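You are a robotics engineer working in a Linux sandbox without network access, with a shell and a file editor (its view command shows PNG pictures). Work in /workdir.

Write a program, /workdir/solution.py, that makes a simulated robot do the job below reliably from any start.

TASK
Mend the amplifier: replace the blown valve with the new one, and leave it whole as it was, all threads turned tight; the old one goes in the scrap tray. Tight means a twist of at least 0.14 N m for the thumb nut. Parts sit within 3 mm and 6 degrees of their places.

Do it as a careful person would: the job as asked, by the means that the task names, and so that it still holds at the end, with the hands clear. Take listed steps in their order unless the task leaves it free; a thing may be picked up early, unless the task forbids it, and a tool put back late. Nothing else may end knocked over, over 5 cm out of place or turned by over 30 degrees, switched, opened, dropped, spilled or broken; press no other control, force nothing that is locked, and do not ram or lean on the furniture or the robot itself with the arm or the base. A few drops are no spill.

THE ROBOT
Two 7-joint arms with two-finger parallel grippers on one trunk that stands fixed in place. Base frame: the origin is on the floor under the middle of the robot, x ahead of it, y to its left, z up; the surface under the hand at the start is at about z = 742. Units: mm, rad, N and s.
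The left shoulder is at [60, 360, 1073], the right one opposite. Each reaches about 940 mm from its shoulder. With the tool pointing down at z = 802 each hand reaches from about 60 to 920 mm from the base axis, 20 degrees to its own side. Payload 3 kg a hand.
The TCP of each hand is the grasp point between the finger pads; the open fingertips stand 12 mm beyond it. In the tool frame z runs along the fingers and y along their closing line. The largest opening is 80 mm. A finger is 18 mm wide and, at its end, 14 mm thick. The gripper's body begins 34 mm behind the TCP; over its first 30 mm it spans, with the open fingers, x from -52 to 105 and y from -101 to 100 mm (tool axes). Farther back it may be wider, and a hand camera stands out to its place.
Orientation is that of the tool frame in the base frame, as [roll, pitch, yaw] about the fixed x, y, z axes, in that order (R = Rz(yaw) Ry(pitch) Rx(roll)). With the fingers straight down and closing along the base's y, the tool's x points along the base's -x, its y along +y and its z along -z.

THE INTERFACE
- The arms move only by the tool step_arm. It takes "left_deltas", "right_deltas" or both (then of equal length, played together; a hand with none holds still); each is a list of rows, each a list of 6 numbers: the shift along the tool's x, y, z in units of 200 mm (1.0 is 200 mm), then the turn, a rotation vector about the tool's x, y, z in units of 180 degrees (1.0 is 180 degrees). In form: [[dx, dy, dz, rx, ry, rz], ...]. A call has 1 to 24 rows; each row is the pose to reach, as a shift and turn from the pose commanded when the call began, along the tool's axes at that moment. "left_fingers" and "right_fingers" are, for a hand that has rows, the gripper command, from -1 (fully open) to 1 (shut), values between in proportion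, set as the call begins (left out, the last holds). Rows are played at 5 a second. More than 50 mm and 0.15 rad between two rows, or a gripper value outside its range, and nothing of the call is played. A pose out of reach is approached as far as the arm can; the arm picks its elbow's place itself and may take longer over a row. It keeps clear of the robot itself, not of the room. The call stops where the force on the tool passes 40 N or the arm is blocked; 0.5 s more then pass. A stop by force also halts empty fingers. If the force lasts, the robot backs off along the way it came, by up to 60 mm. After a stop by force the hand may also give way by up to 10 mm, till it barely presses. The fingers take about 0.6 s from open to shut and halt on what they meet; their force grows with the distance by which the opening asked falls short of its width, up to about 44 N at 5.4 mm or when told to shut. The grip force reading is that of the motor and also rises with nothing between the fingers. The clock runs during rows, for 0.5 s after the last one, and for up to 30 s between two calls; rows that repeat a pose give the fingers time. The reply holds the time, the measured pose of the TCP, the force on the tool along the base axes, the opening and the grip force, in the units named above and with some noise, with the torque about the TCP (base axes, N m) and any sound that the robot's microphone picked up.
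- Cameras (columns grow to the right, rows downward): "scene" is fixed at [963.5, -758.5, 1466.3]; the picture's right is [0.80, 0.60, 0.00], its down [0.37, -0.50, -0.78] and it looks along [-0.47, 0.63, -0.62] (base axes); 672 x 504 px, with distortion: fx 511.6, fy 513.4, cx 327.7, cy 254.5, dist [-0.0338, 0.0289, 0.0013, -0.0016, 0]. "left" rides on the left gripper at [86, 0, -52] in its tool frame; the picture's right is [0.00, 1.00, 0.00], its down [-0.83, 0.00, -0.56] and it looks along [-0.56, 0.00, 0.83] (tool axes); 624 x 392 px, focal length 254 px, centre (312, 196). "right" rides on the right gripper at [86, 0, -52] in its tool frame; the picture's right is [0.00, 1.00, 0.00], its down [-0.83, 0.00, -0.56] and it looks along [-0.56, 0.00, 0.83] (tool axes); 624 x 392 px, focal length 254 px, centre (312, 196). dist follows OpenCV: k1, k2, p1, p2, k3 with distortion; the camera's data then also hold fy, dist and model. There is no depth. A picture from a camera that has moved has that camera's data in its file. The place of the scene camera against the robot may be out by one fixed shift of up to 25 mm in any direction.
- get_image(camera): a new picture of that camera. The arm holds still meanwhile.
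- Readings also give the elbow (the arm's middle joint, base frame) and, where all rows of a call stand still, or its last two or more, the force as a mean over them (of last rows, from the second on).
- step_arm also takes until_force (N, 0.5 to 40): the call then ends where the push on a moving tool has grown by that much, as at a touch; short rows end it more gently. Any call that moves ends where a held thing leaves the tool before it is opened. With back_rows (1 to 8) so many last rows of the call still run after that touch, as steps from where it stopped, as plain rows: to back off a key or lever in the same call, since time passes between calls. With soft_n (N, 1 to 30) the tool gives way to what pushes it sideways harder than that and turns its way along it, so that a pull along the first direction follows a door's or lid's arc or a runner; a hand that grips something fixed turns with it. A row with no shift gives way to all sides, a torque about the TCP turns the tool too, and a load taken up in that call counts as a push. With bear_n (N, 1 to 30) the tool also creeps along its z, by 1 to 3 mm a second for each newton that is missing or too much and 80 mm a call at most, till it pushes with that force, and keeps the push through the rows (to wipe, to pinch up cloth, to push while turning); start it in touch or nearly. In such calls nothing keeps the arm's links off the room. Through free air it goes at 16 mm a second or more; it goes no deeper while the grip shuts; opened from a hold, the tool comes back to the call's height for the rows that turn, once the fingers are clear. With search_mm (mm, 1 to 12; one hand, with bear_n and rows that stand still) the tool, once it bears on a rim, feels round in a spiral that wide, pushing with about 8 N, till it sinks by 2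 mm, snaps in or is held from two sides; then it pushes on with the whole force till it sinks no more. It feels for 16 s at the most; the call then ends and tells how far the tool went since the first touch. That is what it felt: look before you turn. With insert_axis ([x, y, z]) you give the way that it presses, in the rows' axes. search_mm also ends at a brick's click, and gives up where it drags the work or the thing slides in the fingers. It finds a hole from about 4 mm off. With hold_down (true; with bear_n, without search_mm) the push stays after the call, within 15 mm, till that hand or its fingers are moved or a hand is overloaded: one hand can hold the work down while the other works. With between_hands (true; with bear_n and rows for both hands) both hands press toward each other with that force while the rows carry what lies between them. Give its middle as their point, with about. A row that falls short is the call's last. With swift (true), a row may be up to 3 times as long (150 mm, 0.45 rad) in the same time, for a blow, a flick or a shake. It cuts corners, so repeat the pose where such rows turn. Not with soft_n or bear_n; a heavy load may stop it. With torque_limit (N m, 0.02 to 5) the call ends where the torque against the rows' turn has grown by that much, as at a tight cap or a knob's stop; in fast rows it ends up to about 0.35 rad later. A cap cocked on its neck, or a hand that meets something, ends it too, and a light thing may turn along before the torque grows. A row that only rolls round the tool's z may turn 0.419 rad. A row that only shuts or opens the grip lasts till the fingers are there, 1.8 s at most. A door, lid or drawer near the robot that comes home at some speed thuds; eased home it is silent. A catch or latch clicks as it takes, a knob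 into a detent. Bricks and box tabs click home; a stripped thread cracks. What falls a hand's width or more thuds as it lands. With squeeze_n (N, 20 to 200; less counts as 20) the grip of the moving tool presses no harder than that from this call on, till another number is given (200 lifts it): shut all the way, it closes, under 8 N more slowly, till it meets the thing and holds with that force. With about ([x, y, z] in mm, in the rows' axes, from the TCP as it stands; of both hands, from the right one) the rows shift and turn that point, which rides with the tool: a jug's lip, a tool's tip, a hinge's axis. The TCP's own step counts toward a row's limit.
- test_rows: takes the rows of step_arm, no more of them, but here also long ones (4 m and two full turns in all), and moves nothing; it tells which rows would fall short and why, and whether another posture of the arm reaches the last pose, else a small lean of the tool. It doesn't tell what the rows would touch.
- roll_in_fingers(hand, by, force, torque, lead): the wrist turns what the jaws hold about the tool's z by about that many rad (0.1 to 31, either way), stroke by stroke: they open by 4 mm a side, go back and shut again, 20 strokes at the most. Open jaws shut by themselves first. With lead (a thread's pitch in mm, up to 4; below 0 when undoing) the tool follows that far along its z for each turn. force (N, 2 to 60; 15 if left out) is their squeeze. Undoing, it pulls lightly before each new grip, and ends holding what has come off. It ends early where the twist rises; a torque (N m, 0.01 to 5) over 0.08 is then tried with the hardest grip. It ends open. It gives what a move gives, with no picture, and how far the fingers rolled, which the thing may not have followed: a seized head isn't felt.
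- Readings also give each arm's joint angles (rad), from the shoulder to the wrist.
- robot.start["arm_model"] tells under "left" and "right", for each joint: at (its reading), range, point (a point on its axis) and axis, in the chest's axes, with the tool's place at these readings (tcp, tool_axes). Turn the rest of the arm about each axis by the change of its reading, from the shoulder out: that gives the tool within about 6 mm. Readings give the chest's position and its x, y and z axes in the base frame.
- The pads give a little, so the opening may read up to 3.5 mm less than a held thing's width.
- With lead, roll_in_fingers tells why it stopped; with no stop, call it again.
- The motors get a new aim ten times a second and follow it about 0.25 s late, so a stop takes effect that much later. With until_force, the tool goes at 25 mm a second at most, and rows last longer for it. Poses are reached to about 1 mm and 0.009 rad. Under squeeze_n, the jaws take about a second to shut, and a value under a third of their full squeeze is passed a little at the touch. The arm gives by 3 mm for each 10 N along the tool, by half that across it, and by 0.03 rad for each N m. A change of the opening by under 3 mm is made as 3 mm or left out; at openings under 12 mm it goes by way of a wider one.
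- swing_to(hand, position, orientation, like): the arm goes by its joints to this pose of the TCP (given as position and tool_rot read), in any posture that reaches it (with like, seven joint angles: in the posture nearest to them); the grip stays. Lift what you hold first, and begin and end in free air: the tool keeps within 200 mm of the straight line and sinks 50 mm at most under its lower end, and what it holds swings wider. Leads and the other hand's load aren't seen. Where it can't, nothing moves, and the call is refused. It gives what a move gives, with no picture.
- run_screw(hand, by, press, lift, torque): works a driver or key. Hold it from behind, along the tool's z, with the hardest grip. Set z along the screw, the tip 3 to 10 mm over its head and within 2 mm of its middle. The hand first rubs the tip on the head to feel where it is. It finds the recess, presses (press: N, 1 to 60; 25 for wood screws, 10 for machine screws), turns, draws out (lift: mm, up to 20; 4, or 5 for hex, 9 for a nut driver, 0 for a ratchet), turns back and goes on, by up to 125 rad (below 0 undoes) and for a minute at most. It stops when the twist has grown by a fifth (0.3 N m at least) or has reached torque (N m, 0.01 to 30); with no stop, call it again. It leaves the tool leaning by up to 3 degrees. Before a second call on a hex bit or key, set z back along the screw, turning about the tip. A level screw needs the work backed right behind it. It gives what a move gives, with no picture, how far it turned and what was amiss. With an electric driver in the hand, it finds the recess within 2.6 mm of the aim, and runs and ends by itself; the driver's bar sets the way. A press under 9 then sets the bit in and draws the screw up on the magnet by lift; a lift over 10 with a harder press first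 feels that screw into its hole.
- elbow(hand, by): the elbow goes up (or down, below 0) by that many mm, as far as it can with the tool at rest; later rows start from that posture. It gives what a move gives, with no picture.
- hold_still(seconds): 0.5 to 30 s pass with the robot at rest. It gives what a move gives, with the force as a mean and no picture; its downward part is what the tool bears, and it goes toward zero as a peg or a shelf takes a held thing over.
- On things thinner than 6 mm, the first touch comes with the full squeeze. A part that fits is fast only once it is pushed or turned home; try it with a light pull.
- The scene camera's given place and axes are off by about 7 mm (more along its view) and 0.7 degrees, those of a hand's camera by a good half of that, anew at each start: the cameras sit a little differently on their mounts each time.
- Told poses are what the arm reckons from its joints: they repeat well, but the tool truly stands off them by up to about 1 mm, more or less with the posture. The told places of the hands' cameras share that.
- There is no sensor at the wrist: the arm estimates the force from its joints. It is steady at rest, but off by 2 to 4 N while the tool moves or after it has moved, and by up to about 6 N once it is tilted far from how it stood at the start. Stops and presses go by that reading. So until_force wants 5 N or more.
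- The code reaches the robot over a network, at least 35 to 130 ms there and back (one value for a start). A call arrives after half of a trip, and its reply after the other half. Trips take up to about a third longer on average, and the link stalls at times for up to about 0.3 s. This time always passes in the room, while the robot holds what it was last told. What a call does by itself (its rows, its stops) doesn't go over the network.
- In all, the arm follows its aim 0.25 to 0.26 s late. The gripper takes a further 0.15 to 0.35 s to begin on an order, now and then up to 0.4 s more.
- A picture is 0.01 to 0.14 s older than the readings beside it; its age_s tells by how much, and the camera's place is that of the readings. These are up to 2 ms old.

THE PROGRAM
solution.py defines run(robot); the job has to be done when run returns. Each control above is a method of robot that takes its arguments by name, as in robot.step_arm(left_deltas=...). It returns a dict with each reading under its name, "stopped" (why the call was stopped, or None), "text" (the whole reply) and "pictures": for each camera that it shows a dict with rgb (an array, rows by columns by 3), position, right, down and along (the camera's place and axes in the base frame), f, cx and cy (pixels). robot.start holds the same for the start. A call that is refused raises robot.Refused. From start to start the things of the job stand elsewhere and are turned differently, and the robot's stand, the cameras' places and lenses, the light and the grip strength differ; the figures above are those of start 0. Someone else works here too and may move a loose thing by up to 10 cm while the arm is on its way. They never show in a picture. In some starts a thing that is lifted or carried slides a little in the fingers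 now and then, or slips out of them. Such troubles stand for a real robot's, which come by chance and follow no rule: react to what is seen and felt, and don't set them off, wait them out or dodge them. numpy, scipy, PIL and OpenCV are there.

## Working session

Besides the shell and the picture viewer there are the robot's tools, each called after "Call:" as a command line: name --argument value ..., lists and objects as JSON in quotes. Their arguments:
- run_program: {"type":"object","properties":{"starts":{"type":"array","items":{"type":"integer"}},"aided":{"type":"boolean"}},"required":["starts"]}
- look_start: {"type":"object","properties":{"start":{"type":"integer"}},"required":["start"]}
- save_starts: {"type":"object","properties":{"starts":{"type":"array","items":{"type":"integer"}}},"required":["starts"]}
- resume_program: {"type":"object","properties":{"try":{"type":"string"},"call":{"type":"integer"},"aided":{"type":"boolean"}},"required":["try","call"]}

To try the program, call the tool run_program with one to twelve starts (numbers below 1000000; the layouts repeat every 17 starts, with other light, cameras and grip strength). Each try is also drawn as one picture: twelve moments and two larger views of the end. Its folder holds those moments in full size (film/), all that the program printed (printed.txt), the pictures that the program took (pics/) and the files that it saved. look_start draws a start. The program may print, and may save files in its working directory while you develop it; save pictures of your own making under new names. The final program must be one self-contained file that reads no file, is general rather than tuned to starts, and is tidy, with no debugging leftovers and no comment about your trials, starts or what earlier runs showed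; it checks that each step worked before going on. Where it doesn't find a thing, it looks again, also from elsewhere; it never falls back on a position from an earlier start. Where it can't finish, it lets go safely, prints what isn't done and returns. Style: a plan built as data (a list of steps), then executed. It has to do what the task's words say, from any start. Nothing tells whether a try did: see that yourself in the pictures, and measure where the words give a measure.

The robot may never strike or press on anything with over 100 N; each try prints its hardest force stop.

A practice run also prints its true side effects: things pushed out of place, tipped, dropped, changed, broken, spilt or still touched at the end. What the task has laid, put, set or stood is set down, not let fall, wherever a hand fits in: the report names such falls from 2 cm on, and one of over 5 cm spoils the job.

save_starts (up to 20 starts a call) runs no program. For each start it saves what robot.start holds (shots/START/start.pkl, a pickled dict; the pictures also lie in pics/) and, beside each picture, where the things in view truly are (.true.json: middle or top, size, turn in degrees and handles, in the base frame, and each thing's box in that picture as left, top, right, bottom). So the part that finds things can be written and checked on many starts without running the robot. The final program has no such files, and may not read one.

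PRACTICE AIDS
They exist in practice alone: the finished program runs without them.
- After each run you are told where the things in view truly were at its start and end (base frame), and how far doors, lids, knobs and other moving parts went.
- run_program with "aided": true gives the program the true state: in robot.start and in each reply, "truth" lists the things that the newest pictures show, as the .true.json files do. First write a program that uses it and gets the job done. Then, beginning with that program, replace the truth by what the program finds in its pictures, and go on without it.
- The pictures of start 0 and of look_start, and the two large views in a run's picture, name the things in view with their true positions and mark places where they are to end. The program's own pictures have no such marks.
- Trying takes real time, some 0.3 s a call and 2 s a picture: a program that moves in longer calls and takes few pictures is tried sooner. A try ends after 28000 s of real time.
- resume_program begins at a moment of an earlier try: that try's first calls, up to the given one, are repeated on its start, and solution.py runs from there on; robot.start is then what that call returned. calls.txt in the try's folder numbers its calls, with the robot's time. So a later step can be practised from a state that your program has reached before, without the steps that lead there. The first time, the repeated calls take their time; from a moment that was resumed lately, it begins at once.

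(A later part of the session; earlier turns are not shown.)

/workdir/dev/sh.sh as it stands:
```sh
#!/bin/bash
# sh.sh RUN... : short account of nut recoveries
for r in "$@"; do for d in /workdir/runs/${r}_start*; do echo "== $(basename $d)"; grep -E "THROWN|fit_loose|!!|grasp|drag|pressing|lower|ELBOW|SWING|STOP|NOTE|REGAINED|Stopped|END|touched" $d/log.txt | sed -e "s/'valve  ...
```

Call:
resume_program --try "039_start7" --call 157 --aided true

```text
start 7: the program ran to its end; ended at 500 s after 144 calls; force stops 0; side effects: none; picture: runs/043_start7/film.png
truly, at the start (base frame, mm): valve amplifier middle [786.0, -107.0, 817.0], turned -107.0 degrees; valve cage middle [778.0, -159.0, 856.0], turned -107.0 degrees; new valve middle [373.0, -698.0, 765.0], turned 114.0 degrees; thumb nut middle [796.0, -99.0, 893.0], turned -107.0 degrees; thumb nut middle [760.0, -218.0, 893.0], turned -107.0 degrees; blown valve middle [778.0, -159.0, 842.0], turned -107.0 degrees; scrap tray top [485.0, -553.0, 754.0], turned 176.0 degrees; tailpiece middle [457.0, -45.0, 747.0], turned -90.0 degrees; finger guard middle [566.0, 29.0, 755.0], turned -90.0 degrees; pickup ring middle [447.0, 21.0, 744.0], turned -90.0 degrees; guard rest middle [567.0, 30.0, 747.0], turned -90.0 degrees; pickup ring middle [447.0, 97.0, 744.0], turned -90.0 degrees; covered pickup middle [335.0, 21.0, 753.0], turned -90.0 degrees; bridge middle [335.0, -40.0, 746.0], turned -90.0 degrees; pick tin middle [378.0, -205.0, 770.0], turned -90.0 degrees; orange duster middle [520.0, -218.0, 762.0], its own corners [[569.0, -186.0, 741.0], [595.0, -258.0, 743.0], [475.0, -188.0, 771.0], [455.0, -145.0, 741.0]], 20% lying open
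truly, at the end (base frame, mm): valve amplifier middle [786.0, -107.0, 817.0], turned -107.0 degrees; valve cage middle [778.0, -159.0, 856.0], turned -107.0 degrees; new valve middle [373.0, -698.0, 765.0], turned 114.0 degrees; thumb nut middle [586.0, -82.0, 746.0], turned -178.0 degrees; thumb nut middle [760.0, -218.0, 893.0], turned -107.0 degrees; blown valve middle [778.0, -159.0, 842.0], turned -107.0 degrees; scrap tray top [485.0, -553.0, 754.0], turned 176.0 degrees; polish bottle middle [370.0, -280.0, 792.0], turned -90.0 degrees; scrap tray middle [485.0, -553.0, 762.0], turned 176.0 degrees; plywood job board middle [413.0, -590.0, 754.0], turned -92.0 degrees; fret oil bottle middle [301.0, -280.0, 783.0], turned -90.0 degrees; pick tin middle [378.0, -205.0, 770.0], turned -90.0 degrees; wax jar middle [301.0, -205.0, 765.0], turned -90.0 degrees; orange duster middle [520.0, -217.0, 761.0], its own corners [[569.0, -186.0, 741.0], [595.0, -258.0, 743.0], [472.0, -188.0, 771.0], [453.0, -146.0, 741.0]], 20% lying open
The amplifier is mended.
```

Call:
resume_program --try "039_start2" --call 506 --aided true

```text
start 2: the program ran to its end; ended at 1079 s after 183 calls; force stops 0; side effects: none; picture: runs/044_start2/film.png
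truly, at the start (base frame, mm): valve amplifier middle [754.0, 33.0, 817.0], turned -125.0 degrees; valve cage middle [730.0, -13.0, 856.0], turned -125.0 degrees; new valve middle [419.0, -395.0, 765.0], turned -30.0 degrees; thumb nut middle [765.0, 38.0, 893.0], turned -125.0 degrees; thumb nut middle [695.0, -64.0, 893.0], turned -125.0 degrees; blown valve middle [730.0, -13.0, 842.0], turned -125.0 degrees; scrap tray top [575.0, -537.0, 752.0], turned -9.0 degrees; finger guard middle [566.0, 128.0, 755.0], turned -90.0 degrees; guard rest middle [567.0, 130.0, 747.0], turned -90.0 degrees; polish bottle middle [370.0, -180.0, 792.0], turned -90.0 degrees; pickup ring middle [447.0, 197.0, 744.0], turned -90.0 degrees; pickup ring middle [447.0, 121.0, 744.0], turned -90.0 degrees; tailpiece middle [457.0, 55.0, 747.0], turned -90.0 degrees; fret oil bottle middle [301.0, -180.0, 783.0], turned -90.0 degrees; orange duster middle [520.0, -118.0, 762.0], its own corners [[569.0, -86.0, 741.0], [595.0, -158.0, 743.0], [475.0, -88.0, 771.0], [455.0, -45.0, 741.0]], 20% lying open; pick tin middle [378.0, -105.0, 770.0], turned -90.0 degrees
truly, at the end (base frame, mm): valve amplifier middle [754.0, 33.0, 817.0], turned -125.0 degrees; valve cage middle [730.0, -13.0, 856.0], turned -125.0 degrees; new valve middle [419.0, -395.0, 765.0], turned -30.0 degrees; thumb nut middle [670.0, 41.0, 746.0], turned 20.0 degrees; thumb nut middle [695.0, -64.0, 893.0], turned -125.0 degrees; blown valve middle [730.0, -13.0, 842.0], turned -125.0 degrees; scrap tray top [575.0, -537.0, 752.0], turned -9.0 degrees; plywood job board middle [455.0, -475.0, 754.0], turned -91.0 degrees; scrap tray middle [576.0, -537.0, 760.0], turned -9.0 degrees; polish bottle middle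 [370.0, -180.0, 792.0], turned -90.0 degrees; fret oil bottle middle [301.0, -180.0, 783.0], turned -90.0 degrees
Trouble while I tried to regain: the hand has no room beside the thumb nut.
Trouble while I tried to regain: the hand has no room beside the thumb nut.
Trouble while I tried to regain: the hand has no room beside the thumb nut.
Trouble while I tried to regain: the hand has no room beside the thumb nut.
Stopped. Not done: regain; clear.
```

Call:
resume_program --try "039_start9" --call 166 --aided true

```text
start 9: the program ran to its end; ended at 674 s after 232 calls; force stops 0; side effects: none; picture: runs/045_start9/film.png
truly, at the start (base frame, mm): valve amplifier middle [777.0, -51.0, 817.0], turned -79.0 degrees; valve cage middle [794.0, -101.0, 856.0], turned -79.0 degrees; new valve middle [473.0, -523.0, 765.0], turned 81.0 degrees; thumb nut middle [782.0, -40.0, 893.0], turned -79.0 degrees; thumb nut middle [805.0, -162.0, 893.0], turned -79.0 degrees; blown valve middle [794.0, -101.0, 842.0], turned -79.0 degrees; scrap tray top [460.0, -653.0, 754.0], turned -162.0 degrees; polish bottle middle [420.0, -230.0, 792.0], turned -90.0 degrees; fret oil bottle middle [351.0, -230.0, 783.0], turned -90.0 degrees; finger guard middle [616.0, 79.0, 755.0], turned -90.0 degrees; guard rest middle [617.0, 80.0, 747.0], turned -90.0 degrees; pick tin middle [428.0, -155.0, 770.0], turned -90.0 degrees; plywood job board middle [559.0, -535.0, 754.0], turned -84.0 degrees; pickup ring middle [497.0, 147.0, 744.0], turned -90.0 degrees; orange duster middle [570.0, -168.0, 762.0], its own corners [[619.0, -136.0, 741.0], [645.0, -208.0, 743.0], [525.0, -138.0, 771.0], [505.0, -95.0, 741.0]], 20% lying open; pickup ring middle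 [497.0, 71.0, 744.0], turned -90.0 degrees
truly, at the end (base frame, mm): valve amplifier middle [777.0, -51.0, 817.0], turned -79.0 degrees; valve cage middle [794.0, -101.0, 856.0], turned -79.0 degrees; new valve middle [473.0, -523.0, 765.0], turned 81.0 degrees; thumb nut middle [441.0, -62.0, 746.0], turned 58.0 degrees; thumb nut middle [806.0, -162.0, 893.0], turned -79.0 degrees; blown valve middle [794.0, -101.0, 842.0], turned -79.0 degrees; scrap tray top [460.0, -653.0, 754.0], turned -162.0 degrees; scrap tray middle [460.0, -653.0, 761.0], turned -162.0 degrees; polish bottle middle [420.0, -230.0, 792.0], turned -90.0 degrees; plywood job board middle [559.0, -535.0, 754.0], turned -84.0 degrees; fret oil bottle middle [351.0, -230.0, 783.0], turned -90.0 degrees
Trouble while I tried to regain: the right hand missed the thumb nut.
The amplifier is mended.
```

Call:
resume_program --try "039_start10" --call 217 --aided true

```text
start 10: the program ran to its end; ended at 498 s after 110 calls; force stops 0; side effects: pressed on wallx- with the arm or base; picture: runs/046_start10/film.png
truly, at the start (base frame, mm): valve amplifier middle [740.0, 276.0, 817.0], turned -67.0 degrees; valve cage middle [766.0, 231.0, 856.0], turned -67.0 degrees; new valve middle [398.0, -292.0, 765.0], turned 57.0 degrees; thumb nut middle [742.0, 288.0, 893.0], turned -67.0 degrees; thumb nut middle [790.0, 174.0, 893.0], turned -67.0 degrees; blown valve middle [766.0, 231.0, 842.0], turned -67.0 degrees; scrap tray top [359.0, -142.0, 754.0], turned -136.0 degrees; scrap tray middle [359.0, -142.0, 762.0], turned -136.0 degrees; polish bottle middle [370.0, 120.0, 792.0], turned -90.0 degrees; pick tin middle [378.0, 195.0, 770.0], turned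 -90.0 degrees; plywood job board middle [428.0, -168.0, 754.0], turned -87.0 degrees; tailpiece middle [457.0, 355.0, 747.0], turned -90.0 degrees; fret oil bottle middle [301.0, 120.0, 783.0], turned -90.0 degrees; orange duster middle [520.0, 182.0, 762.0], its own corners [[569.0, 214.0, 741.0], [595.0, 142.0, 743.0], [475.0, 212.0, 771.0], [455.0, 255.0, 741.0]], 20% lying open; wax jar middle [301.0, 195.0, 765.0], turned -90.0 degrees; bridge middle [335.0, 360.0, 746.0], turned -90.0 degrees
truly, at the end (base frame, mm): valve amplifier middle [740.0, 276.0, 817.0], turned -67.0 degrees; valve cage middle [766.0, 231.0, 856.0], turned -67.0 degrees; new valve middle [398.0, -292.0, 765.0], turned 57.0 degrees; thumb nut middle [742.0, 288.0, 893.0], turned -67.0 degrees; thumb nut middle [629.0, -134.0, 748.0], turned 152.0 degrees; blown valve middle [766.0, 231.0, 842.0], turned -67.0 degrees; scrap tray top [359.0, -142.0, 754.0], turned -136.0 degrees; scrap tray middle [359.0, -142.0, 762.0], turned -136.0 degrees; plywood job board middle [428.0, -168.0, 754.0], turned -87.0 degrees; covered pickup middle [335.0, 421.0, 753.0], turned -90.0 degrees; pickup ring middle [447.0, 497.0, 744.0], turned -90.0 degrees; pickup ring middle [447.0, 421.0, 744.0], turned -90.0 degrees; bridge middle [335.0, 360.0, 746.0], turned -90.0 degrees; tailpiece middle [457.0, 355.0, 747.0], turned -90.0 degrees; finger guard middle [566.0, 428.0, 755.0], turned -90.0 degrees; guard rest middle [567.0, 430.0, 747.0], turned -90.0 degrees
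Trouble while I tried to regain: the right hand was stopped in row 15 (right hand): the arm was blocked; the commanded p
Trouble while I tried to regain: the right hand was stopped in row 2 (right hand): the arm was blocked (upper arm on som
Trouble while I tried to regain: the right hand was stopped in row 2 (right hand): the arm was blocked (upper arm on som
Trouble while I tried to regain: the right hand was stopped in row 2 (right hand): the arm was blocked (upper arm on som
Trouble while I tried to get clear: the left hand was stopped in row 1 (right hand): the arm was blocked (upper arm on s
Trouble while I tried to get clear: the left hand was stopped in row 1 (right hand): the arm was blocked (upper arm on s
Trouble while I tried to get clear: the left hand was stopped in row 1 (right hand): the arm was blocked (upper arm on s
Trouble while I tried to get clear: the left hand was stopped in row 1 (right hand): the arm was blocked (upper arm on s
Trouble while I tried to let go: the left hand was stopped in row 1 (right hand): the arm was blocked (upper arm on some
Trouble while I tried to let go: the left hand was stopped in row 1 (right hand): the arm was blocked (upper arm on some
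Trouble while I tried to let go: the left hand was stopped in row 1 (right hand): the arm was blocked (upper arm on some
Trouble while I tried to let go: the left hand was stopped in row 1 (right hand): the arm was blocked (upper arm on some
Stopped. Not done: regain; clear.
```

```bash
cd /workdir && dev/sh.sh 043 044 045 046 | grep -v pressing
```

```text
== 043_start7
 [45 p12] fit_loose: (<[699.4 -88.9 746.5] 0.0 t180>, 0.91) floor 740.0 truth [([700.0, -89.0, 746.0], 92.0, 180)]
 [46] grasp right at [695.4 -86.5 756.4] yaw -210 z-axis [ 58. -33. -74.] middle [-3.2 -0. 10.5] lean 138 w 22.0 cost (34.44)
 [66 p12] feel: touched r [648.8 -71.6 759.2] d[-0.2 -0.2 0. ] F[2.1, 1.0, 2.1] w20.7/21.3
 [66 p12] lower: 4.3 r [648.8 -71.6 759.2] d[-0.2 -0.2 0. ] F[2.1, 1.0, 2.1] w20.7/21.3
 [83 p15] fit_loose: (<[655.4 -71.9 751. ] -2.0 t90>, 0.95) floor 740.0 truth [([655.0, -72.0, 750.0], -96.0, 90)]
 [84] grasp right at [655.6 -71.9 757.8] yaw -182 z-axis [ 26. -1. -97.] middle [-1.9 0. 6.5] lean -105 w 22.0 cost (22.12)
 [103 p15] lower: 2.7 r [591.9 -88.3 757.6] d[0.3 0.1 0. ] F[1.3, 1.9, 2.2] w21.1/21.6
 [121 p18] fit_loose: (<[584.9 -84.2 746.5] 0.0>, 1.00) floor 740.0 truth [([585.0, -84.0, 746.0], -160.0, 0)]
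 [122] grasp right at [584.9 -84.2 755.5] yaw 15 z-axis [ 0. 0. -100.] middle [0. 0. 9.] lean -0 w 22.0 cost (2.25)
REGAINED
 [139 p18] lower: -0.1 r [585.7 -81.7 755.4] d[ 0.7 -0.7 0. ] F[0.3, 0.5, 1.3] w20.6/21.3
END 143 18 500.3
== 044_start2
 [45 p12] fit_loose: (<[666.4 43.1 746.5] 0.0>, 0.97) floor 740.0 truth [([667.0, 43.0, 746.0], 19.0, 0)]
 [46] drag left at [652.6 51.1 765. ] yaw -30 z-axis [ 0. 0. -100.] shift [-30.3 17.5 0. ] cost 31.9
 [59 p12] lower: 0.4 l [653.5 50.9 765.4] d[ 1. -0.5 0. ] F[-0.7, -0.6, -1.1] w0.0/26.6
 dragged l [622.4 68.5 762.5] d[ 0.2 -0.4 -0.4] F[-1.6, -2.0, 0.1] w0.0/26.4 [([670.0, 41.0, 746.0], 20.0, 0)]
 [78 p16] fit_loose: (<[669.3 41. 746.5] 0.0>, 0.93) floor 740.0 truth [([670.0, 41.0, 746.0], 20.0, 0)]
 !! OutOfReach the hand has no room beside the 
 [110 p26] fit_loose: (<[669.3 41.2 746.5] 0.0>, 0.95) floor 740.0 truth [([670.0, 41.0, 746.0], 20.0, 0)]
 !! OutOfReach the hand has no room beside the 
 [142 p36] fit_loose: (<[669.3 41.1 746.5] 0.0>, 0.95) floor 740.0 truth [([670.0, 41.0, 746.0], 20.0, 0)]
 !! OutOfReach the hand has no room beside the 
 [174 p46] fit_loose: (<[669. 41.1 746.5] 0.0>, 0.92) floor 740.0 truth [([670.0, 41.0, 746.0], 20.0, 0)]
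 !! OutOfReach the hand has no room beside the 
 [182] SWING left [-0.171, -0.7, -0.14, 2.634, -0.096, 1.203, -0.248] [379.7, 469.7, 1100.0]
Stopped. Not done: regain; clear.
END 182 49 1079.1
== 045_start9
 [45 p12] fit_loose: (<[628.5 18.4 751. ] 68.0 t90>, 0.96) floor 740.0 truth [([629.0, 20.0, 750.0], -7.0, 55)]
 [48] drag left at [625.9 8.8 774. ] yaw -15 z-axis [ 0. 0. -100.] shift [ -9.1 -33.8 0. ] cost 30.8
 [61 p12] lower: 0.4 l [625.8 8.2 774.4] d[-0.1 -0.6 0. ] F[0.1, -0.9, -0.5] w0.0/0.0
 dragged l [616.9 -25.1 771.9] d[ 0. -0.1 0. ] F[-0.7, 0.2, -1.5] w0.0/0.1 [([624.0, 13.0, 750.0], 9.0, 90)]
 [81 p16] fit_loose: (<[622.9 12.9 751. ] 278.0 t90>, 0.92) floor 740.0 truth [([624.0, 13.0, 750.0], 9.0, 90)]
 [82] grasp right at [620.8 15.7 757.1] yaw -232 z-axis [ 31. -39. -87.] middle [0. 0. 7.] lean -120 w 13.0 cost (36.58)
 [101 p16] lower: 1.1 r [566.2 -39.7 756. ] d[-0.6 0.6 0. ] F[-1.7, -0.1, 0.1] w22.4/22.8
 [115] ELBOW right [255.9, -395.0, 1331.9] [-0.581, 0.531, 1.237, 1.965, -0.574, 1.065, -0.85] [570.2, -60.3, 998.9]
 [118 p19] fit_loose: (<[566.6 -48.2 751. ] 244.0 t90>, 0.92) floor 740.0 truth [([568.0, -48.0, 750.0], -26.0, 90)]
 [119] ELBOWUP right [246.9, -287.9, 1330.8] [0.255, 0.412, 0.281, 2.063, -0.166, 0.689, -1.115] [569.4, -59.4, 879.1] clock: 470.4 / left_position: [379.6, 470.5, 1099.6
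 [119] NOTE right hand out of reach, approached as far as the arm can: row 1
 [122] grasp left at [563.6 -54.2 756.4] yaw -116 z-axis [ 29. 60. -74.] middle [ 1.3 -0. 8.5] lean 48 w 22.0 cost (14.44)
 [140 p19] lower: 2.3 l [460.5 -50.3 757.2] d[0.6 0.7 0. ] F[-0.2, -0.7, -1.7] w21.3/22.8
 [158 p22] fit_loose: (<[460.2 -51.1 746.5] 0.0>, 1.00) floor 740.0 truth [([461.0, -51.0, 746.0], -21.0, 0)]
 [159] grasp right at [460.2 -51.1 755.5] yaw 30 z-axis [ 0. 0. -100.] middle [0. 0. 9.] lean -0 w 22.0 cost (1.53)
 !! Trouble the right hand missed the 
 [206 p32] fit_loose: (<[403.7 -49.8 746.5] 0.0>, 0.99) floor 740.0 truth [([405.0, -49.0, 746.0], -21.0, 0)]
 [207] grasp right at [403.7 -49.8 755.5] yaw 45 z-axis [ 0. 0. -100.] middle [0. 0. 9.] lean -0 w 22.0 cost (1.78)
REGAINED
 [226 p32] lower: 0.2 r [441.4 -62.7 755.7] d[0.4 0.3 0. ] F[-0.6, -0.9, -0.7] w20.5/21.8
 [231] SWING right [-0.171, -0.696, -0.141, 2.63, -0.096, 1.204, -0.244] [380.1, -470.7, 1099.8]
END 231 32 673.7
== 046_start10
 [46 p12] fit_loose: (<[ 637.8 -133.5 753. ] 202.0 t90>, 0.93) floor 742.0 truth [([638.0, -135.0, 752.0], -75.0, 90)]
 [47] grasp right at [ 632.7 -135.6 759.1] yaw 22 z-axis [ 46. 19. -87.] middle [-1.7 -0. 8. ] lean -60 w 22.0 cost (12.87)
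 [66 p12] lower: 0.7 r [ 625.7 -134.2 757.6] d[-0.3 0.2 0. ] F[-3.5, -0.4, 1.4] w21.1/22.9
 [70] ELBOW right [333.1, -525.0, 1143.9] [-0.799, 1.391, 1.752, 1.967, -1.518, 1.62, -3.643] [618.7, -123.9, 1000.4]
 [70] NOTE right hand out of reach, approached as far as the arm can: row 16 (row 16: joint 7 at its end (1 is at the shoulder); short by 1.0 mm and 0.14 rad)
 [74] ELBOWUP right [337.1, -506.9, 1165.0] [-0.752, 1.232, 1.4, 1.944, -1.497, 1.246, -3.641] [641.2, -126.5, 882.1] clock: 441.5 / left_position: [380.2, 470.6, 1100.0]
 [74] NOTE right hand out of reach, approached as far as the arm can: row 1
 [77] STOP stopped in row 15 (right hand): the arm was blocked; the commanded pose is now the measured one
 !! Trouble the right hand was stopped in row 15 (right hand): the arm was blocked; the commanded pose is now the measured one
 [83] ELBOWUP right [81.1, -683.9, 1109.9] [-1.677, 1.646, 2.4, 3.032, -0.939, 1.695, 1.333] [260.2, -243.1, 1029.3] clock: 457.4 / left_position: [380.8, 470.5, 1099.0] 
 [83] NOTE right hand out of reach, approached as far as the arm can: row 1
 [84] STOP stopped in row 2 (right hand): the arm was blocked (upper arm on something outside); the commanded pose is now the measured one
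 !! Trouble the right hand was stopped in row 2 (right hand): the arm was blocked (upper arm on something outside); the commanded pose is now the measured one
 [90] ELBOWUP right [81.1, -683.9, 1109.9] [-1.677, 1.646, 2.403, 3.03, -0.932, 1.696, 1.328] [260.2, -243.4, 1030.7] clock: 461.0 / left_position: [380.9, 470.5, 1099.0]
 [90] NOTE right hand out of reach, approached as far as the arm can: row 1
 [91] STOP stopped in row 2 (right hand): the arm was blocked (upper arm on something outside); the commanded pose is now the measured one
 !! Trouble the right hand was stopped in row 2 (right hand): the arm was blocked (upper arm on something outside); the commanded pose is now the measured one
 [96] ELBOW right [79.9, -684.1, 1109.8] [-1.681, 1.646, 2.405, 3.026, -0.927, 1.698, 1.318] [260.2, -244.4, 1031.7]
 [97] ELBOWUP right [79.0, -684.0, 1112.1] [-1.686, 1.641, 2.407, 3.026, -0.923, 1.689, 1.307] [260.7, -244.2, 1031.4] clock: 465.8 / left_position: [381.6, 470.2, 1099.1
 [97] STOP stopped (right hand): the arm was blocked (upper arm on something outside); the commanded pose is now the measured one
 [98] STOP stopped in row 2 (right hand): the arm was blocked (upper arm on something outside); the commanded pose is now the measured one
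 !! Trouble the right hand was stopped in row 2 (right hand): the arm was blocked (upper arm on something outside); the commanded pose is now the measured one
 [102] STOP stopped in row 1 (right hand): the arm was blocked (upper arm on something outside); the commanded pose is now the measured one
 [103] STOP stopped in row 1 (right hand): the arm was blocked (upper arm on something outside); the commanded pose is now the measured one
 [104] STOP stopped in row 1 (right hand): the arm was blocked (upper arm on something outside); the commanded pose is now the measured one
 [105] STOP stopped in row 1 (right hand): the arm was blocked (upper arm on something outside); the commanded pose is now the measured one
 [106] STOP stopped in row 1 (right hand): the arm was blocked (upper arm on something outside); the commanded pose is now the measured one
 [107] STOP stopped in row 1 (right hand): the arm was blocked (upper arm on something outside); the commanded pose is now the measured one
 [108] STOP stopped in row 1 (right hand): the arm was blocked (upper arm on something outside); the commanded pose is now the measured one
 [109] STOP stopped in row 1 (right hand): the arm was blocked (upper arm on something outside); the commanded pose is now the measured one
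Stopped. Not done: regain; clear.
END 109 25 496.6
```

```bash
cd /workdir && wc -l src/*.py sol_a.py solution.py && cat mk.sh
```

```text
    135 src/a_base.py
    530 src/b_see.py
    250 src/c_arm.py
    164 src/d_grips.py
     88 src/dbg.py
     65 src/dbg_watch.py
    345 src/e_work.py
    474 src/f_job.py
   1838 sol_a.py
   2094 solution.py
   5983 total
#!/bin/bash
# usage: mk.sh [dbg]
cd /workdir
python - "$@" <<'PY'
import sys,glob
s='\n\n'.join(open(f).read().rstrip('\n')+'\n' for f in sorted(glob.glob('src/[a-z]_*.py')))
if len(sys.argv)>1:
    d=open('src/dbg.py').read().replace("exec(open('/workdir/src/dbg_watch.py').read()) if False else None\n#WATCH",open('src/dbg_watch.py').read())
    s+=d
    for f in sys.argv[2:]: s+='\n'+open(f).read()
open('solution.py','w').write(s)
compile(s,'solution.py','exec')
PY
```

```bash
cd /workdir && cat src/a_base.py src/c_arm.py
```

```text
"""Replace the blown valve of the amplifier and put the amplifier together again.

Units are mm, rad, N and s in the robot's base frame. The steps of the job are listed in PLAN at the end of the file.
"""
import copy
import itertools
import math
import re
from collections import namedtuple

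import cv2
import numpy as np
from scipy.ndimage import map_coordinates
from scipy.optimize import least_squares
from scipy.spatial.transform import Rotation

X, Y, Z = np.eye(3)
FLAT = np.array([1.0, 1.0, 0.0])
UPRIGHT, LYING, UPSIDE_DOWN = 0.0, math.pi / 2, math.pi
FITTED, HELD, RESTING, LOST = "fitted", "held", "resting", "lost"

# Heights of the working surfaces, and one that clears the other things on the bench.
TABLE, MAT, BOARD, TALLEST = 740.0, 742.0, 750.0, 855.0

# The amplifier. Its frame lies under the socket, with x along the cage's strap and the front towards -y.
DECK, SEATED, STRAP, NUT_TOP, CAGE_TOP = 795.5, 797.0, 887.0, 900.0, 904.0
POST = 62.0
KEY_MARK = np.array([0.0, -32.8, DECK])

# The loose parts. Places on a valve are measured along it from the tip of its spigot.
NUT_HEIGHT, NUT_WIDTH, CAGE_HEIGHT, CAGE_WIDTH, VALVE_LENGTH = 13.0, 22.0, 96.0, 46.0, 89.0
BASE_RADIUS, GLASS_RADIUS, BASE_FROM, BASE_TO = 16.0, 14.5, 14.0, 34.0

# Things on the amplifier to keep clear of, as blocks: the middle of the top, and half the length and the width.
AMP_BLOCKS = [([-52, 0, DECK], [140, 70]), ([-99, -41, 849], [12, 12]), ([-95, 42, 846], [11, 11]),
              ([-152, 0, 858], [34, 62]), ([POST, 0, 894], [6, 6]), ([-POST, 0, 894], [6, 6])]
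CONTROLS = [([60, -73, 774], [6, 4]), ([9, -77, 780], [11, 8]), ([-36, -77, 780], [11, 8]), ([-81, -73, 774], [7, 3])]
VALVE_BLOCKS = [([0, 0, SEATED + VALVE_LENGTH], [16, 16])]
CAGE_BLOCKS = [([0, 0, CAGE_TOP], [23, 23]), ([0, 0, STRAP], [73, 10])]


class Trouble(Exception):
    """A step did not work out, and has to be taken again."""


class OutOfReach(Trouble):
    """A loose part is hidden, or lies where the hand has no room."""


# ---------------------------------------------------------------------------------------------------- geometry

def turn(vector):
    return Rotation.from_rotvec(vector).as_matrix()


def turn_of(matrix):
    return Rotation.from_matrix(matrix).as_rotvec()


def norm(vector):
    return np.linalg.norm(vector, axis=-1)


def unit(vector):
    return np.asarray(vector, float) / max(np.linalg.norm(vector), 1e-9)


def wrap(angle):
    return (angle + math.pi) % math.tau - math.pi


def heading(angle):
    return np.array([math.cos(angle), math.sin(angle), 0.0])


def bearing(vector):
    return math.atan2(vector[1], vector[0])


def level(point, z):
    return np.asarray(point, float) * FLAT + Z * z


def down(yaw, lean=0.0):
    """Tool axes with the fingers down and the camera looking towards yaw. A lean takes the wrist back from there."""
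    return turn(Z * yaw) @ turn(-Y * lean) @ np.diag([-1.0, 1.0, -1.0])


def grid(centre, half, cell, yaw=0.0):
    """Level points round a centre; the first index runs along yaw."""
    a, b = (np.arange(-round(h / cell), round(h / cell) + 1) * cell for h in np.broadcast_to(half, 2))
    return centre + a[:, None, None] * heading(yaw) + b[None, :, None] * heading(yaw + math.pi / 2)


def ramp(value, zero, one):
    return np.clip((value - zero) / (one - zero), 0, 1).astype(np.float32)


class Place:
    """Where a thing is, how it is turned about the vertical, and how far its top is tilted that way."""

    def __init__(self, point, yaw=0.0, tilt=UPRIGHT):
        self.point, self.yaw, self.tilt = np.asarray(point, float), float(yaw), tilt
        self.axes = np.array([heading(yaw), heading(yaw + math.pi / 2), Z])

    def __call__(self, local):
        return self.point + np.asarray(local, float) @ self.axes

    def local(self, point):
        return (np.asarray(point, float) - self.point) @ self.axes.T

    def axis(self):
        return self.axes[0] * math.sin(self.tilt) + Z * math.cos(self.tilt)

    def apart(self, points):
        return norm((points - self.point) * FLAT)

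    def blocks(self, blocks):
        return [Block(self(top), self.yaw, half, DECK if top[2] > DECK else TABLE) for top, half in blocks]


class Block(Place):
    """An upright box, given by the middle of its top."""

    def __init__(self, top, yaw, half, foot=TABLE):
        super().__init__(top, yaw)
        self.half, self.foot = np.asarray(half, float), foot

    def depth(self, points):
        """How far inside its sides the points lie."""
        return (self.half - np.abs(self.local(points)[..., :2])).min(-1)

    def corners(self, margin=0.0):
        x, y = self.half + margin
        return self(list(itertools.product((-x, x), (-y, y), (margin, self.foot - self.point[2]))))
# ---------------------------------------------------------------------------------------------------- the arms

CLEAR = 1000.0  # at this height of the TCP, whatever it carries passes over the amplifier
NUT_CLEAR = 925.0  # and at this one, a thumb nut
LEAFLETS = 700.0  # beyond this x, tall things stand beside the amplifier
MEETING = np.array([500.0, 0.0, 1030.0])  # where a part's middle is when it changes hands

# Points on the outside of the gripper's body, of its camera and of the flange, in the tool frame.
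RING = np.array([heading(k * math.pi / 6) for k in range(12)])
HAND = np.r_[[[x, y, z] for x, z in ((-27, -35), (0, -35), (27, -35), (-33, -95), (33, -95))
              for y in np.linspace(-102, 102, 13)],
             [[x, y, z] for x, z in ((-53, -44), (-53, -90), (75, -44), (106, -60)) for y in (-22, 0, 22)],
             RING * [55, 95, 0] - 125 * Z, RING * 55 - 200 * Z]


class Arm:
    """One arm with its gripper and camera. point and axes are the pose that it was last told to take."""

    def __init__(self, robot, name):
        start, model = robot.start, robot.start["arm_model"][name]
        self.robot, self.name, self.side = robot, name, 1 if name == "left" else -1
        self.reply = start
        self.point, self.axes = self.measured()
        self.shoulder = np.array(start["chest position"]) + np.array(model["point"][1]) @ np.array(start["chest axes"])
        self.roll_range = model["range"][6]
        self.held = self.grip = None  # the part that it carries, and how
        self.gain = 1.0
        self.fix = fit_pads(self.in_tool_frame(start["pictures"][name]))

    def reading(self, name):
        return self.reply[f"{self.name}_{name}"]

    def measured(self):
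        axes = Rotation.from_euler("xyz", self.reading("tool_rot")).as_matrix()
        return np.array(self.reading("position"), float), axes

    def yaw(self):
        return bearing(self.axes[:, 1]) - math.pi / 2

    def points_down(self):
        return self.axes[2, 2] < -0.4

    def elbow_aside(self):
        """How far the elbow has wandered from above the arm's line. With a load it is left as it is."""
        return 0.0 if self.held else abs(self.reading("joint angles")[2])

    def heard(self, sound):
        return any("heard" in line and sound in line for line in self.reply["text"].splitlines())

    def in_tool_frame(self, picture):
        point, axes = self.measured()
        turned = {key: np.asarray(picture[key]) @ axes for key in ("right", "down", "along")}
        return dict(picture, position=(picture["position"] - point) @ axes, **turned)

    def look(self):
        self.rest()
        return View(self.robot.get_image(camera=self.name)["pictures"][self.name], self.fix, self.gain)

    def rest(self, seconds=0.6):
        self.reply = self.robot.hold_still(seconds=seconds)
        self.check_hold()

    # -- what the arm can reach

    def azimuth(self, point):
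        return bearing(point - self.shoulder)

    def reaches(self, point, axes, margin=4.0):
        """Whether the wrist, 207 mm behind the TCP and 88 mm aside, comes within the arm's length of the shoulder."""
        way = self.shoulder - point + 207 * axes[:, 2]
        along = way @ axes[:, 2]
        return math.hypot(along, norm(way - along * axes[:, 2]) - 88) <= 719.4 - margin

    def outline(self, point, axes):
        """Points on the outside of the hand and under the wrist, at this pose."""
        way = self.shoulder - point
        wrist = point - 207 * axes[:, 2] + 88 * unit(way - axes[:, 2] * (way @ axes[:, 2]))
        return np.r_[point + HAND @ axes.T, wrist + RING * 45 - 45 * Z]

    def covers(self, points):
        """Whether each point lies in the part of the bench where the arm works with ease."""
        return (norm((points - self.shoulder) * FLAT) < 770) & (points[..., 1] * self.side > -200)

    def drawn_in(self, point, axes, margin=4.0):
        while not self.reaches(point, axes, margin):
            point = point - heading(self.azimuth(point))
        return point

    def roll_room(self, point, yaw):
        """How far the last joint is from its nearer stop with the fingers down at this yaw."""
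        low, high = self.roll_range
        return (high - low) / 2 - abs(wrap(self.side * (yaw - self.azimuth(point)) - (low + high) / 2))

    def can_take(self, point, axes):
        """Ask the robot whether the arm gets to this pose from where it is."""
        poses = self.line(point, axes, 40.0)
        rows = self.rows(poses[::-math.ceil(len(poses) / 12)][::-1])
        return "every row is in reach" in self.robot.test_rows(**{f"{self.name}_deltas": rows})["text"]

    # -- moves

    def rows(self, poses):
        return [np.r_[(point - self.point) @ self.axes / 200, turn_of(self.axes.T @ axes) / math.pi].tolist()
                for point, axes in poses]

    def play(self, poses, opening=None, **options):
        """Go through the poses. Gives True if a push or a twist that was asked for ended the move."""
        if opening is not None:
            options[f"{self.name}_fingers"] = 1 - opening / 40
        for first in range(0, len(poses), 24):
            batch = poses[first:first + 24]
            self.reply = self.robot.step_arm(**{f"{self.name}_deltas": self.rows(batch)}, **options)
            stopped = self.reply["stopped"]
            if stopped and "row's line" in stopped:
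                point, axes = batch[min(int(re.search(r"row (\d+)", stopped).group(1)), len(batch)) - 1]
                way = point - self.point
                share = np.clip((self.measured()[0] - self.point) @ way / max(way @ way, 1e-9), 0, 1)
                self.point, self.axes = self.point + way * share, self.axes @ turn(turn_of(self.axes.T @ axes) * share)
            else:
                self.point, self.axes = self.measured() if stopped else batch[-1]
            self.check_hold(stopped or "")
            if stopped and options.keys() & {"until_force", "torque_limit"}:
                return True
            if stopped:
                raise Trouble(f"the {self.name} hand was {stopped}")
        return False

    def check_hold(self, stopped=""):
        if self.held and (self.reading("grip_width") < self.grip.width - 6 or "left the tool" in stopped):
            part = self.leave(LOST)
            raise Trouble(f"the {part.kind.name} slipped out of the {self.name} hand")

    def line(self, point, axes, pace):
        """The poses on a straight way, pace mm apart, rolling the way that the last joint allows."""
        normal = np.cross(self.axes[:, 2], axes[:, 2])
        tilt = unit(normal) * math.atan2(norm(normal), self.axes[:, 2] @ axes[:, 2])
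        roll = turn_of((turn(tilt) @ self.axes).T @ axes)[2]
        if abs(roll) > 0.5:
            swing = self.azimuth(point) - self.azimuth(self.point)
            joint = self.reading("joint angles")[6] - self.side * (roll + swing)
            roll += self.side * math.tau * round((joint - np.mean(self.roll_range)) / math.tau)
        only_rolls = norm(point - self.point) < 1 and norm(tilt) < 1e-3
        count = math.ceil(max(1e-6, norm(point - self.point) / pace,
                              math.hypot(norm(tilt), roll) / (0.33 if only_rolls else 0.13)))
        return [(self.point + (point - self.point) * t, turn(tilt * t) @ self.axes @ turn(Z * roll * t))
                for t in np.arange(1, count + 1) / count]

    def move(self, point, axes=None, pace=40.0, **options):
        return self.play(self.line(point, self.axes if axes is None else axes, pace), **options)

    def shift(self, way, pace=10.0, **options):
        return self.move(self.point + way, pace=pace, **options)

    def feel(self, way, forces=(8.0, 10.0)):
        """Shift slowly. Gives whether something pushes back with each of the forces: a single reading may err."""
        goal = self.point + way
        return all(self.move(goal, pace=max(2.0, norm(goal - self.point) / 24), until_force=force) for force in forces)

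    def lower(self, z):
        """Go straight down till something bears the tool, at most a little past z. Gives how far above z it ends."""
        for force in (6.0, 8.0):
            self.feel(Z * (z - 7 - self.point[2]), [force])
            above = self.measured()[0][2] - z
            if above < 3:
                break
        return above

    def rise(self, z, pace=12.0):
        """Go straight up as far as the arm's length allows, and inwards from there."""
        if z > self.point[2] + 0.5:
            heights = np.linspace(self.point[2], z, math.ceil((z - self.point[2]) / pace) + 2)[1:]
            self.play([(self.drawn_in(level(self.point, height), self.axes, 1.0), self.axes) for height in heights])

    def settle(self, point, axes=None, pace=25.0):
        """Go to point, in free air, and take out what the arm misses it by, as it does after it has given way."""
        self.move(point, axes, pace)
        for _ in range(3):
            self.rest()
            reached = self.measured()[0]
            if norm(point - reached) > 12:
                return
            self.point = reached
            if norm((point - reached) * FLAT) < 0.35:
                return
            self.move(point, pace=10.0)

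    def travel(self, point, axes, high=CLEAR):
        """Rise to high, cross the bench and come down. A small turn on the spot is made at once."""
        pace = 30.0 if self.held else 45.0
        if norm((point - self.point) * FLAT) > 15 or norm(turn_of(self.axes.T @ axes)) > 0.3:
            self.rise(high, pace)
            start, end = self.point, self.drawn_in(level(point, max(high, point[2])), axes)
            if abs(start[1] - end[1]) > 150:
                for stop in (start, end):
                    if stop[0] > LEAFLETS + 30:
                        self.move(stop - X * (stop[0] - LEAFLETS), pace=pace)
            self.move(end, axes, pace)
        if norm(point - self.point) + norm(self.axes - axes).max() > 1e-3:
            self.move(point, axes, pace)

    def withdraw(self):
        """Go to the arm's own side, high up and out of the other arm's way."""
        home = np.array([380.0, 470.0 * self.side, 1100.0])
        if self.points_down():
            if self.elbow_aside() > 1.0:
                self.reply = self.robot.elbow(hand=self.name, by=300)
            self.travel(home, down(0.0))
        else:
            self.move(home, down(0.0))
        if self.elbow_aside() > 0.4:
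            self.reply = self.robot.swing_to(hand=self.name, position=home.tolist(), orientation=[math.pi, 0, math.pi],
                                             like=[0, -0.7, 0, 2.6, 0, 1.2, -0.3])

    # -- the gripper

    def open(self, opening):
        self.play([(self.point, self.axes)], opening)

    def shut(self, width, force):
        """Shut the fingers. Gives whether they hold something of about this width."""
        self.play([(self.point, self.axes)], 0, squeeze_n=force)
        return width - 3.5 < self.reading("grip_width") < span(width) + 1.5

    def hold(self, part, grip):
        """From now on each move checks that the part is still in the fingers."""
        self.held, self.grip, part.state = part, grip, HELD

    def take(self, part, grip):
        if not self.shut(grip.width, GENTLE if part.kind is NUT else FIRM):
            raise Trouble(f"the {self.name} hand missed the {part.kind.name}")
        self.hold(part, grip)

    def leave(self, state):
        """Note that the part is no longer carried, and where it is. Gives the part."""
        part, self.held = self.held, None
        part.state, part.place = state, self.grip.place(*self.measured())
        return part

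    def release(self, state, spare=10):
        self.leave(state)
        self.open(span(self.grip.width) + spare)

    def back_off(self):
        """Get clear after a trouble, the way that the fingers went in."""
        if not self.held:
            self.open(min(max(self.reading("grip_width") + 14, 40), 80))
        if self.points_down():
            self.rise(min(self.point[2] + 100, CLEAR))
        elif not self.held and norm(self.point - MEETING) < 75:
            self.shift(-70 * self.axes[:, 2], 20.0)
```

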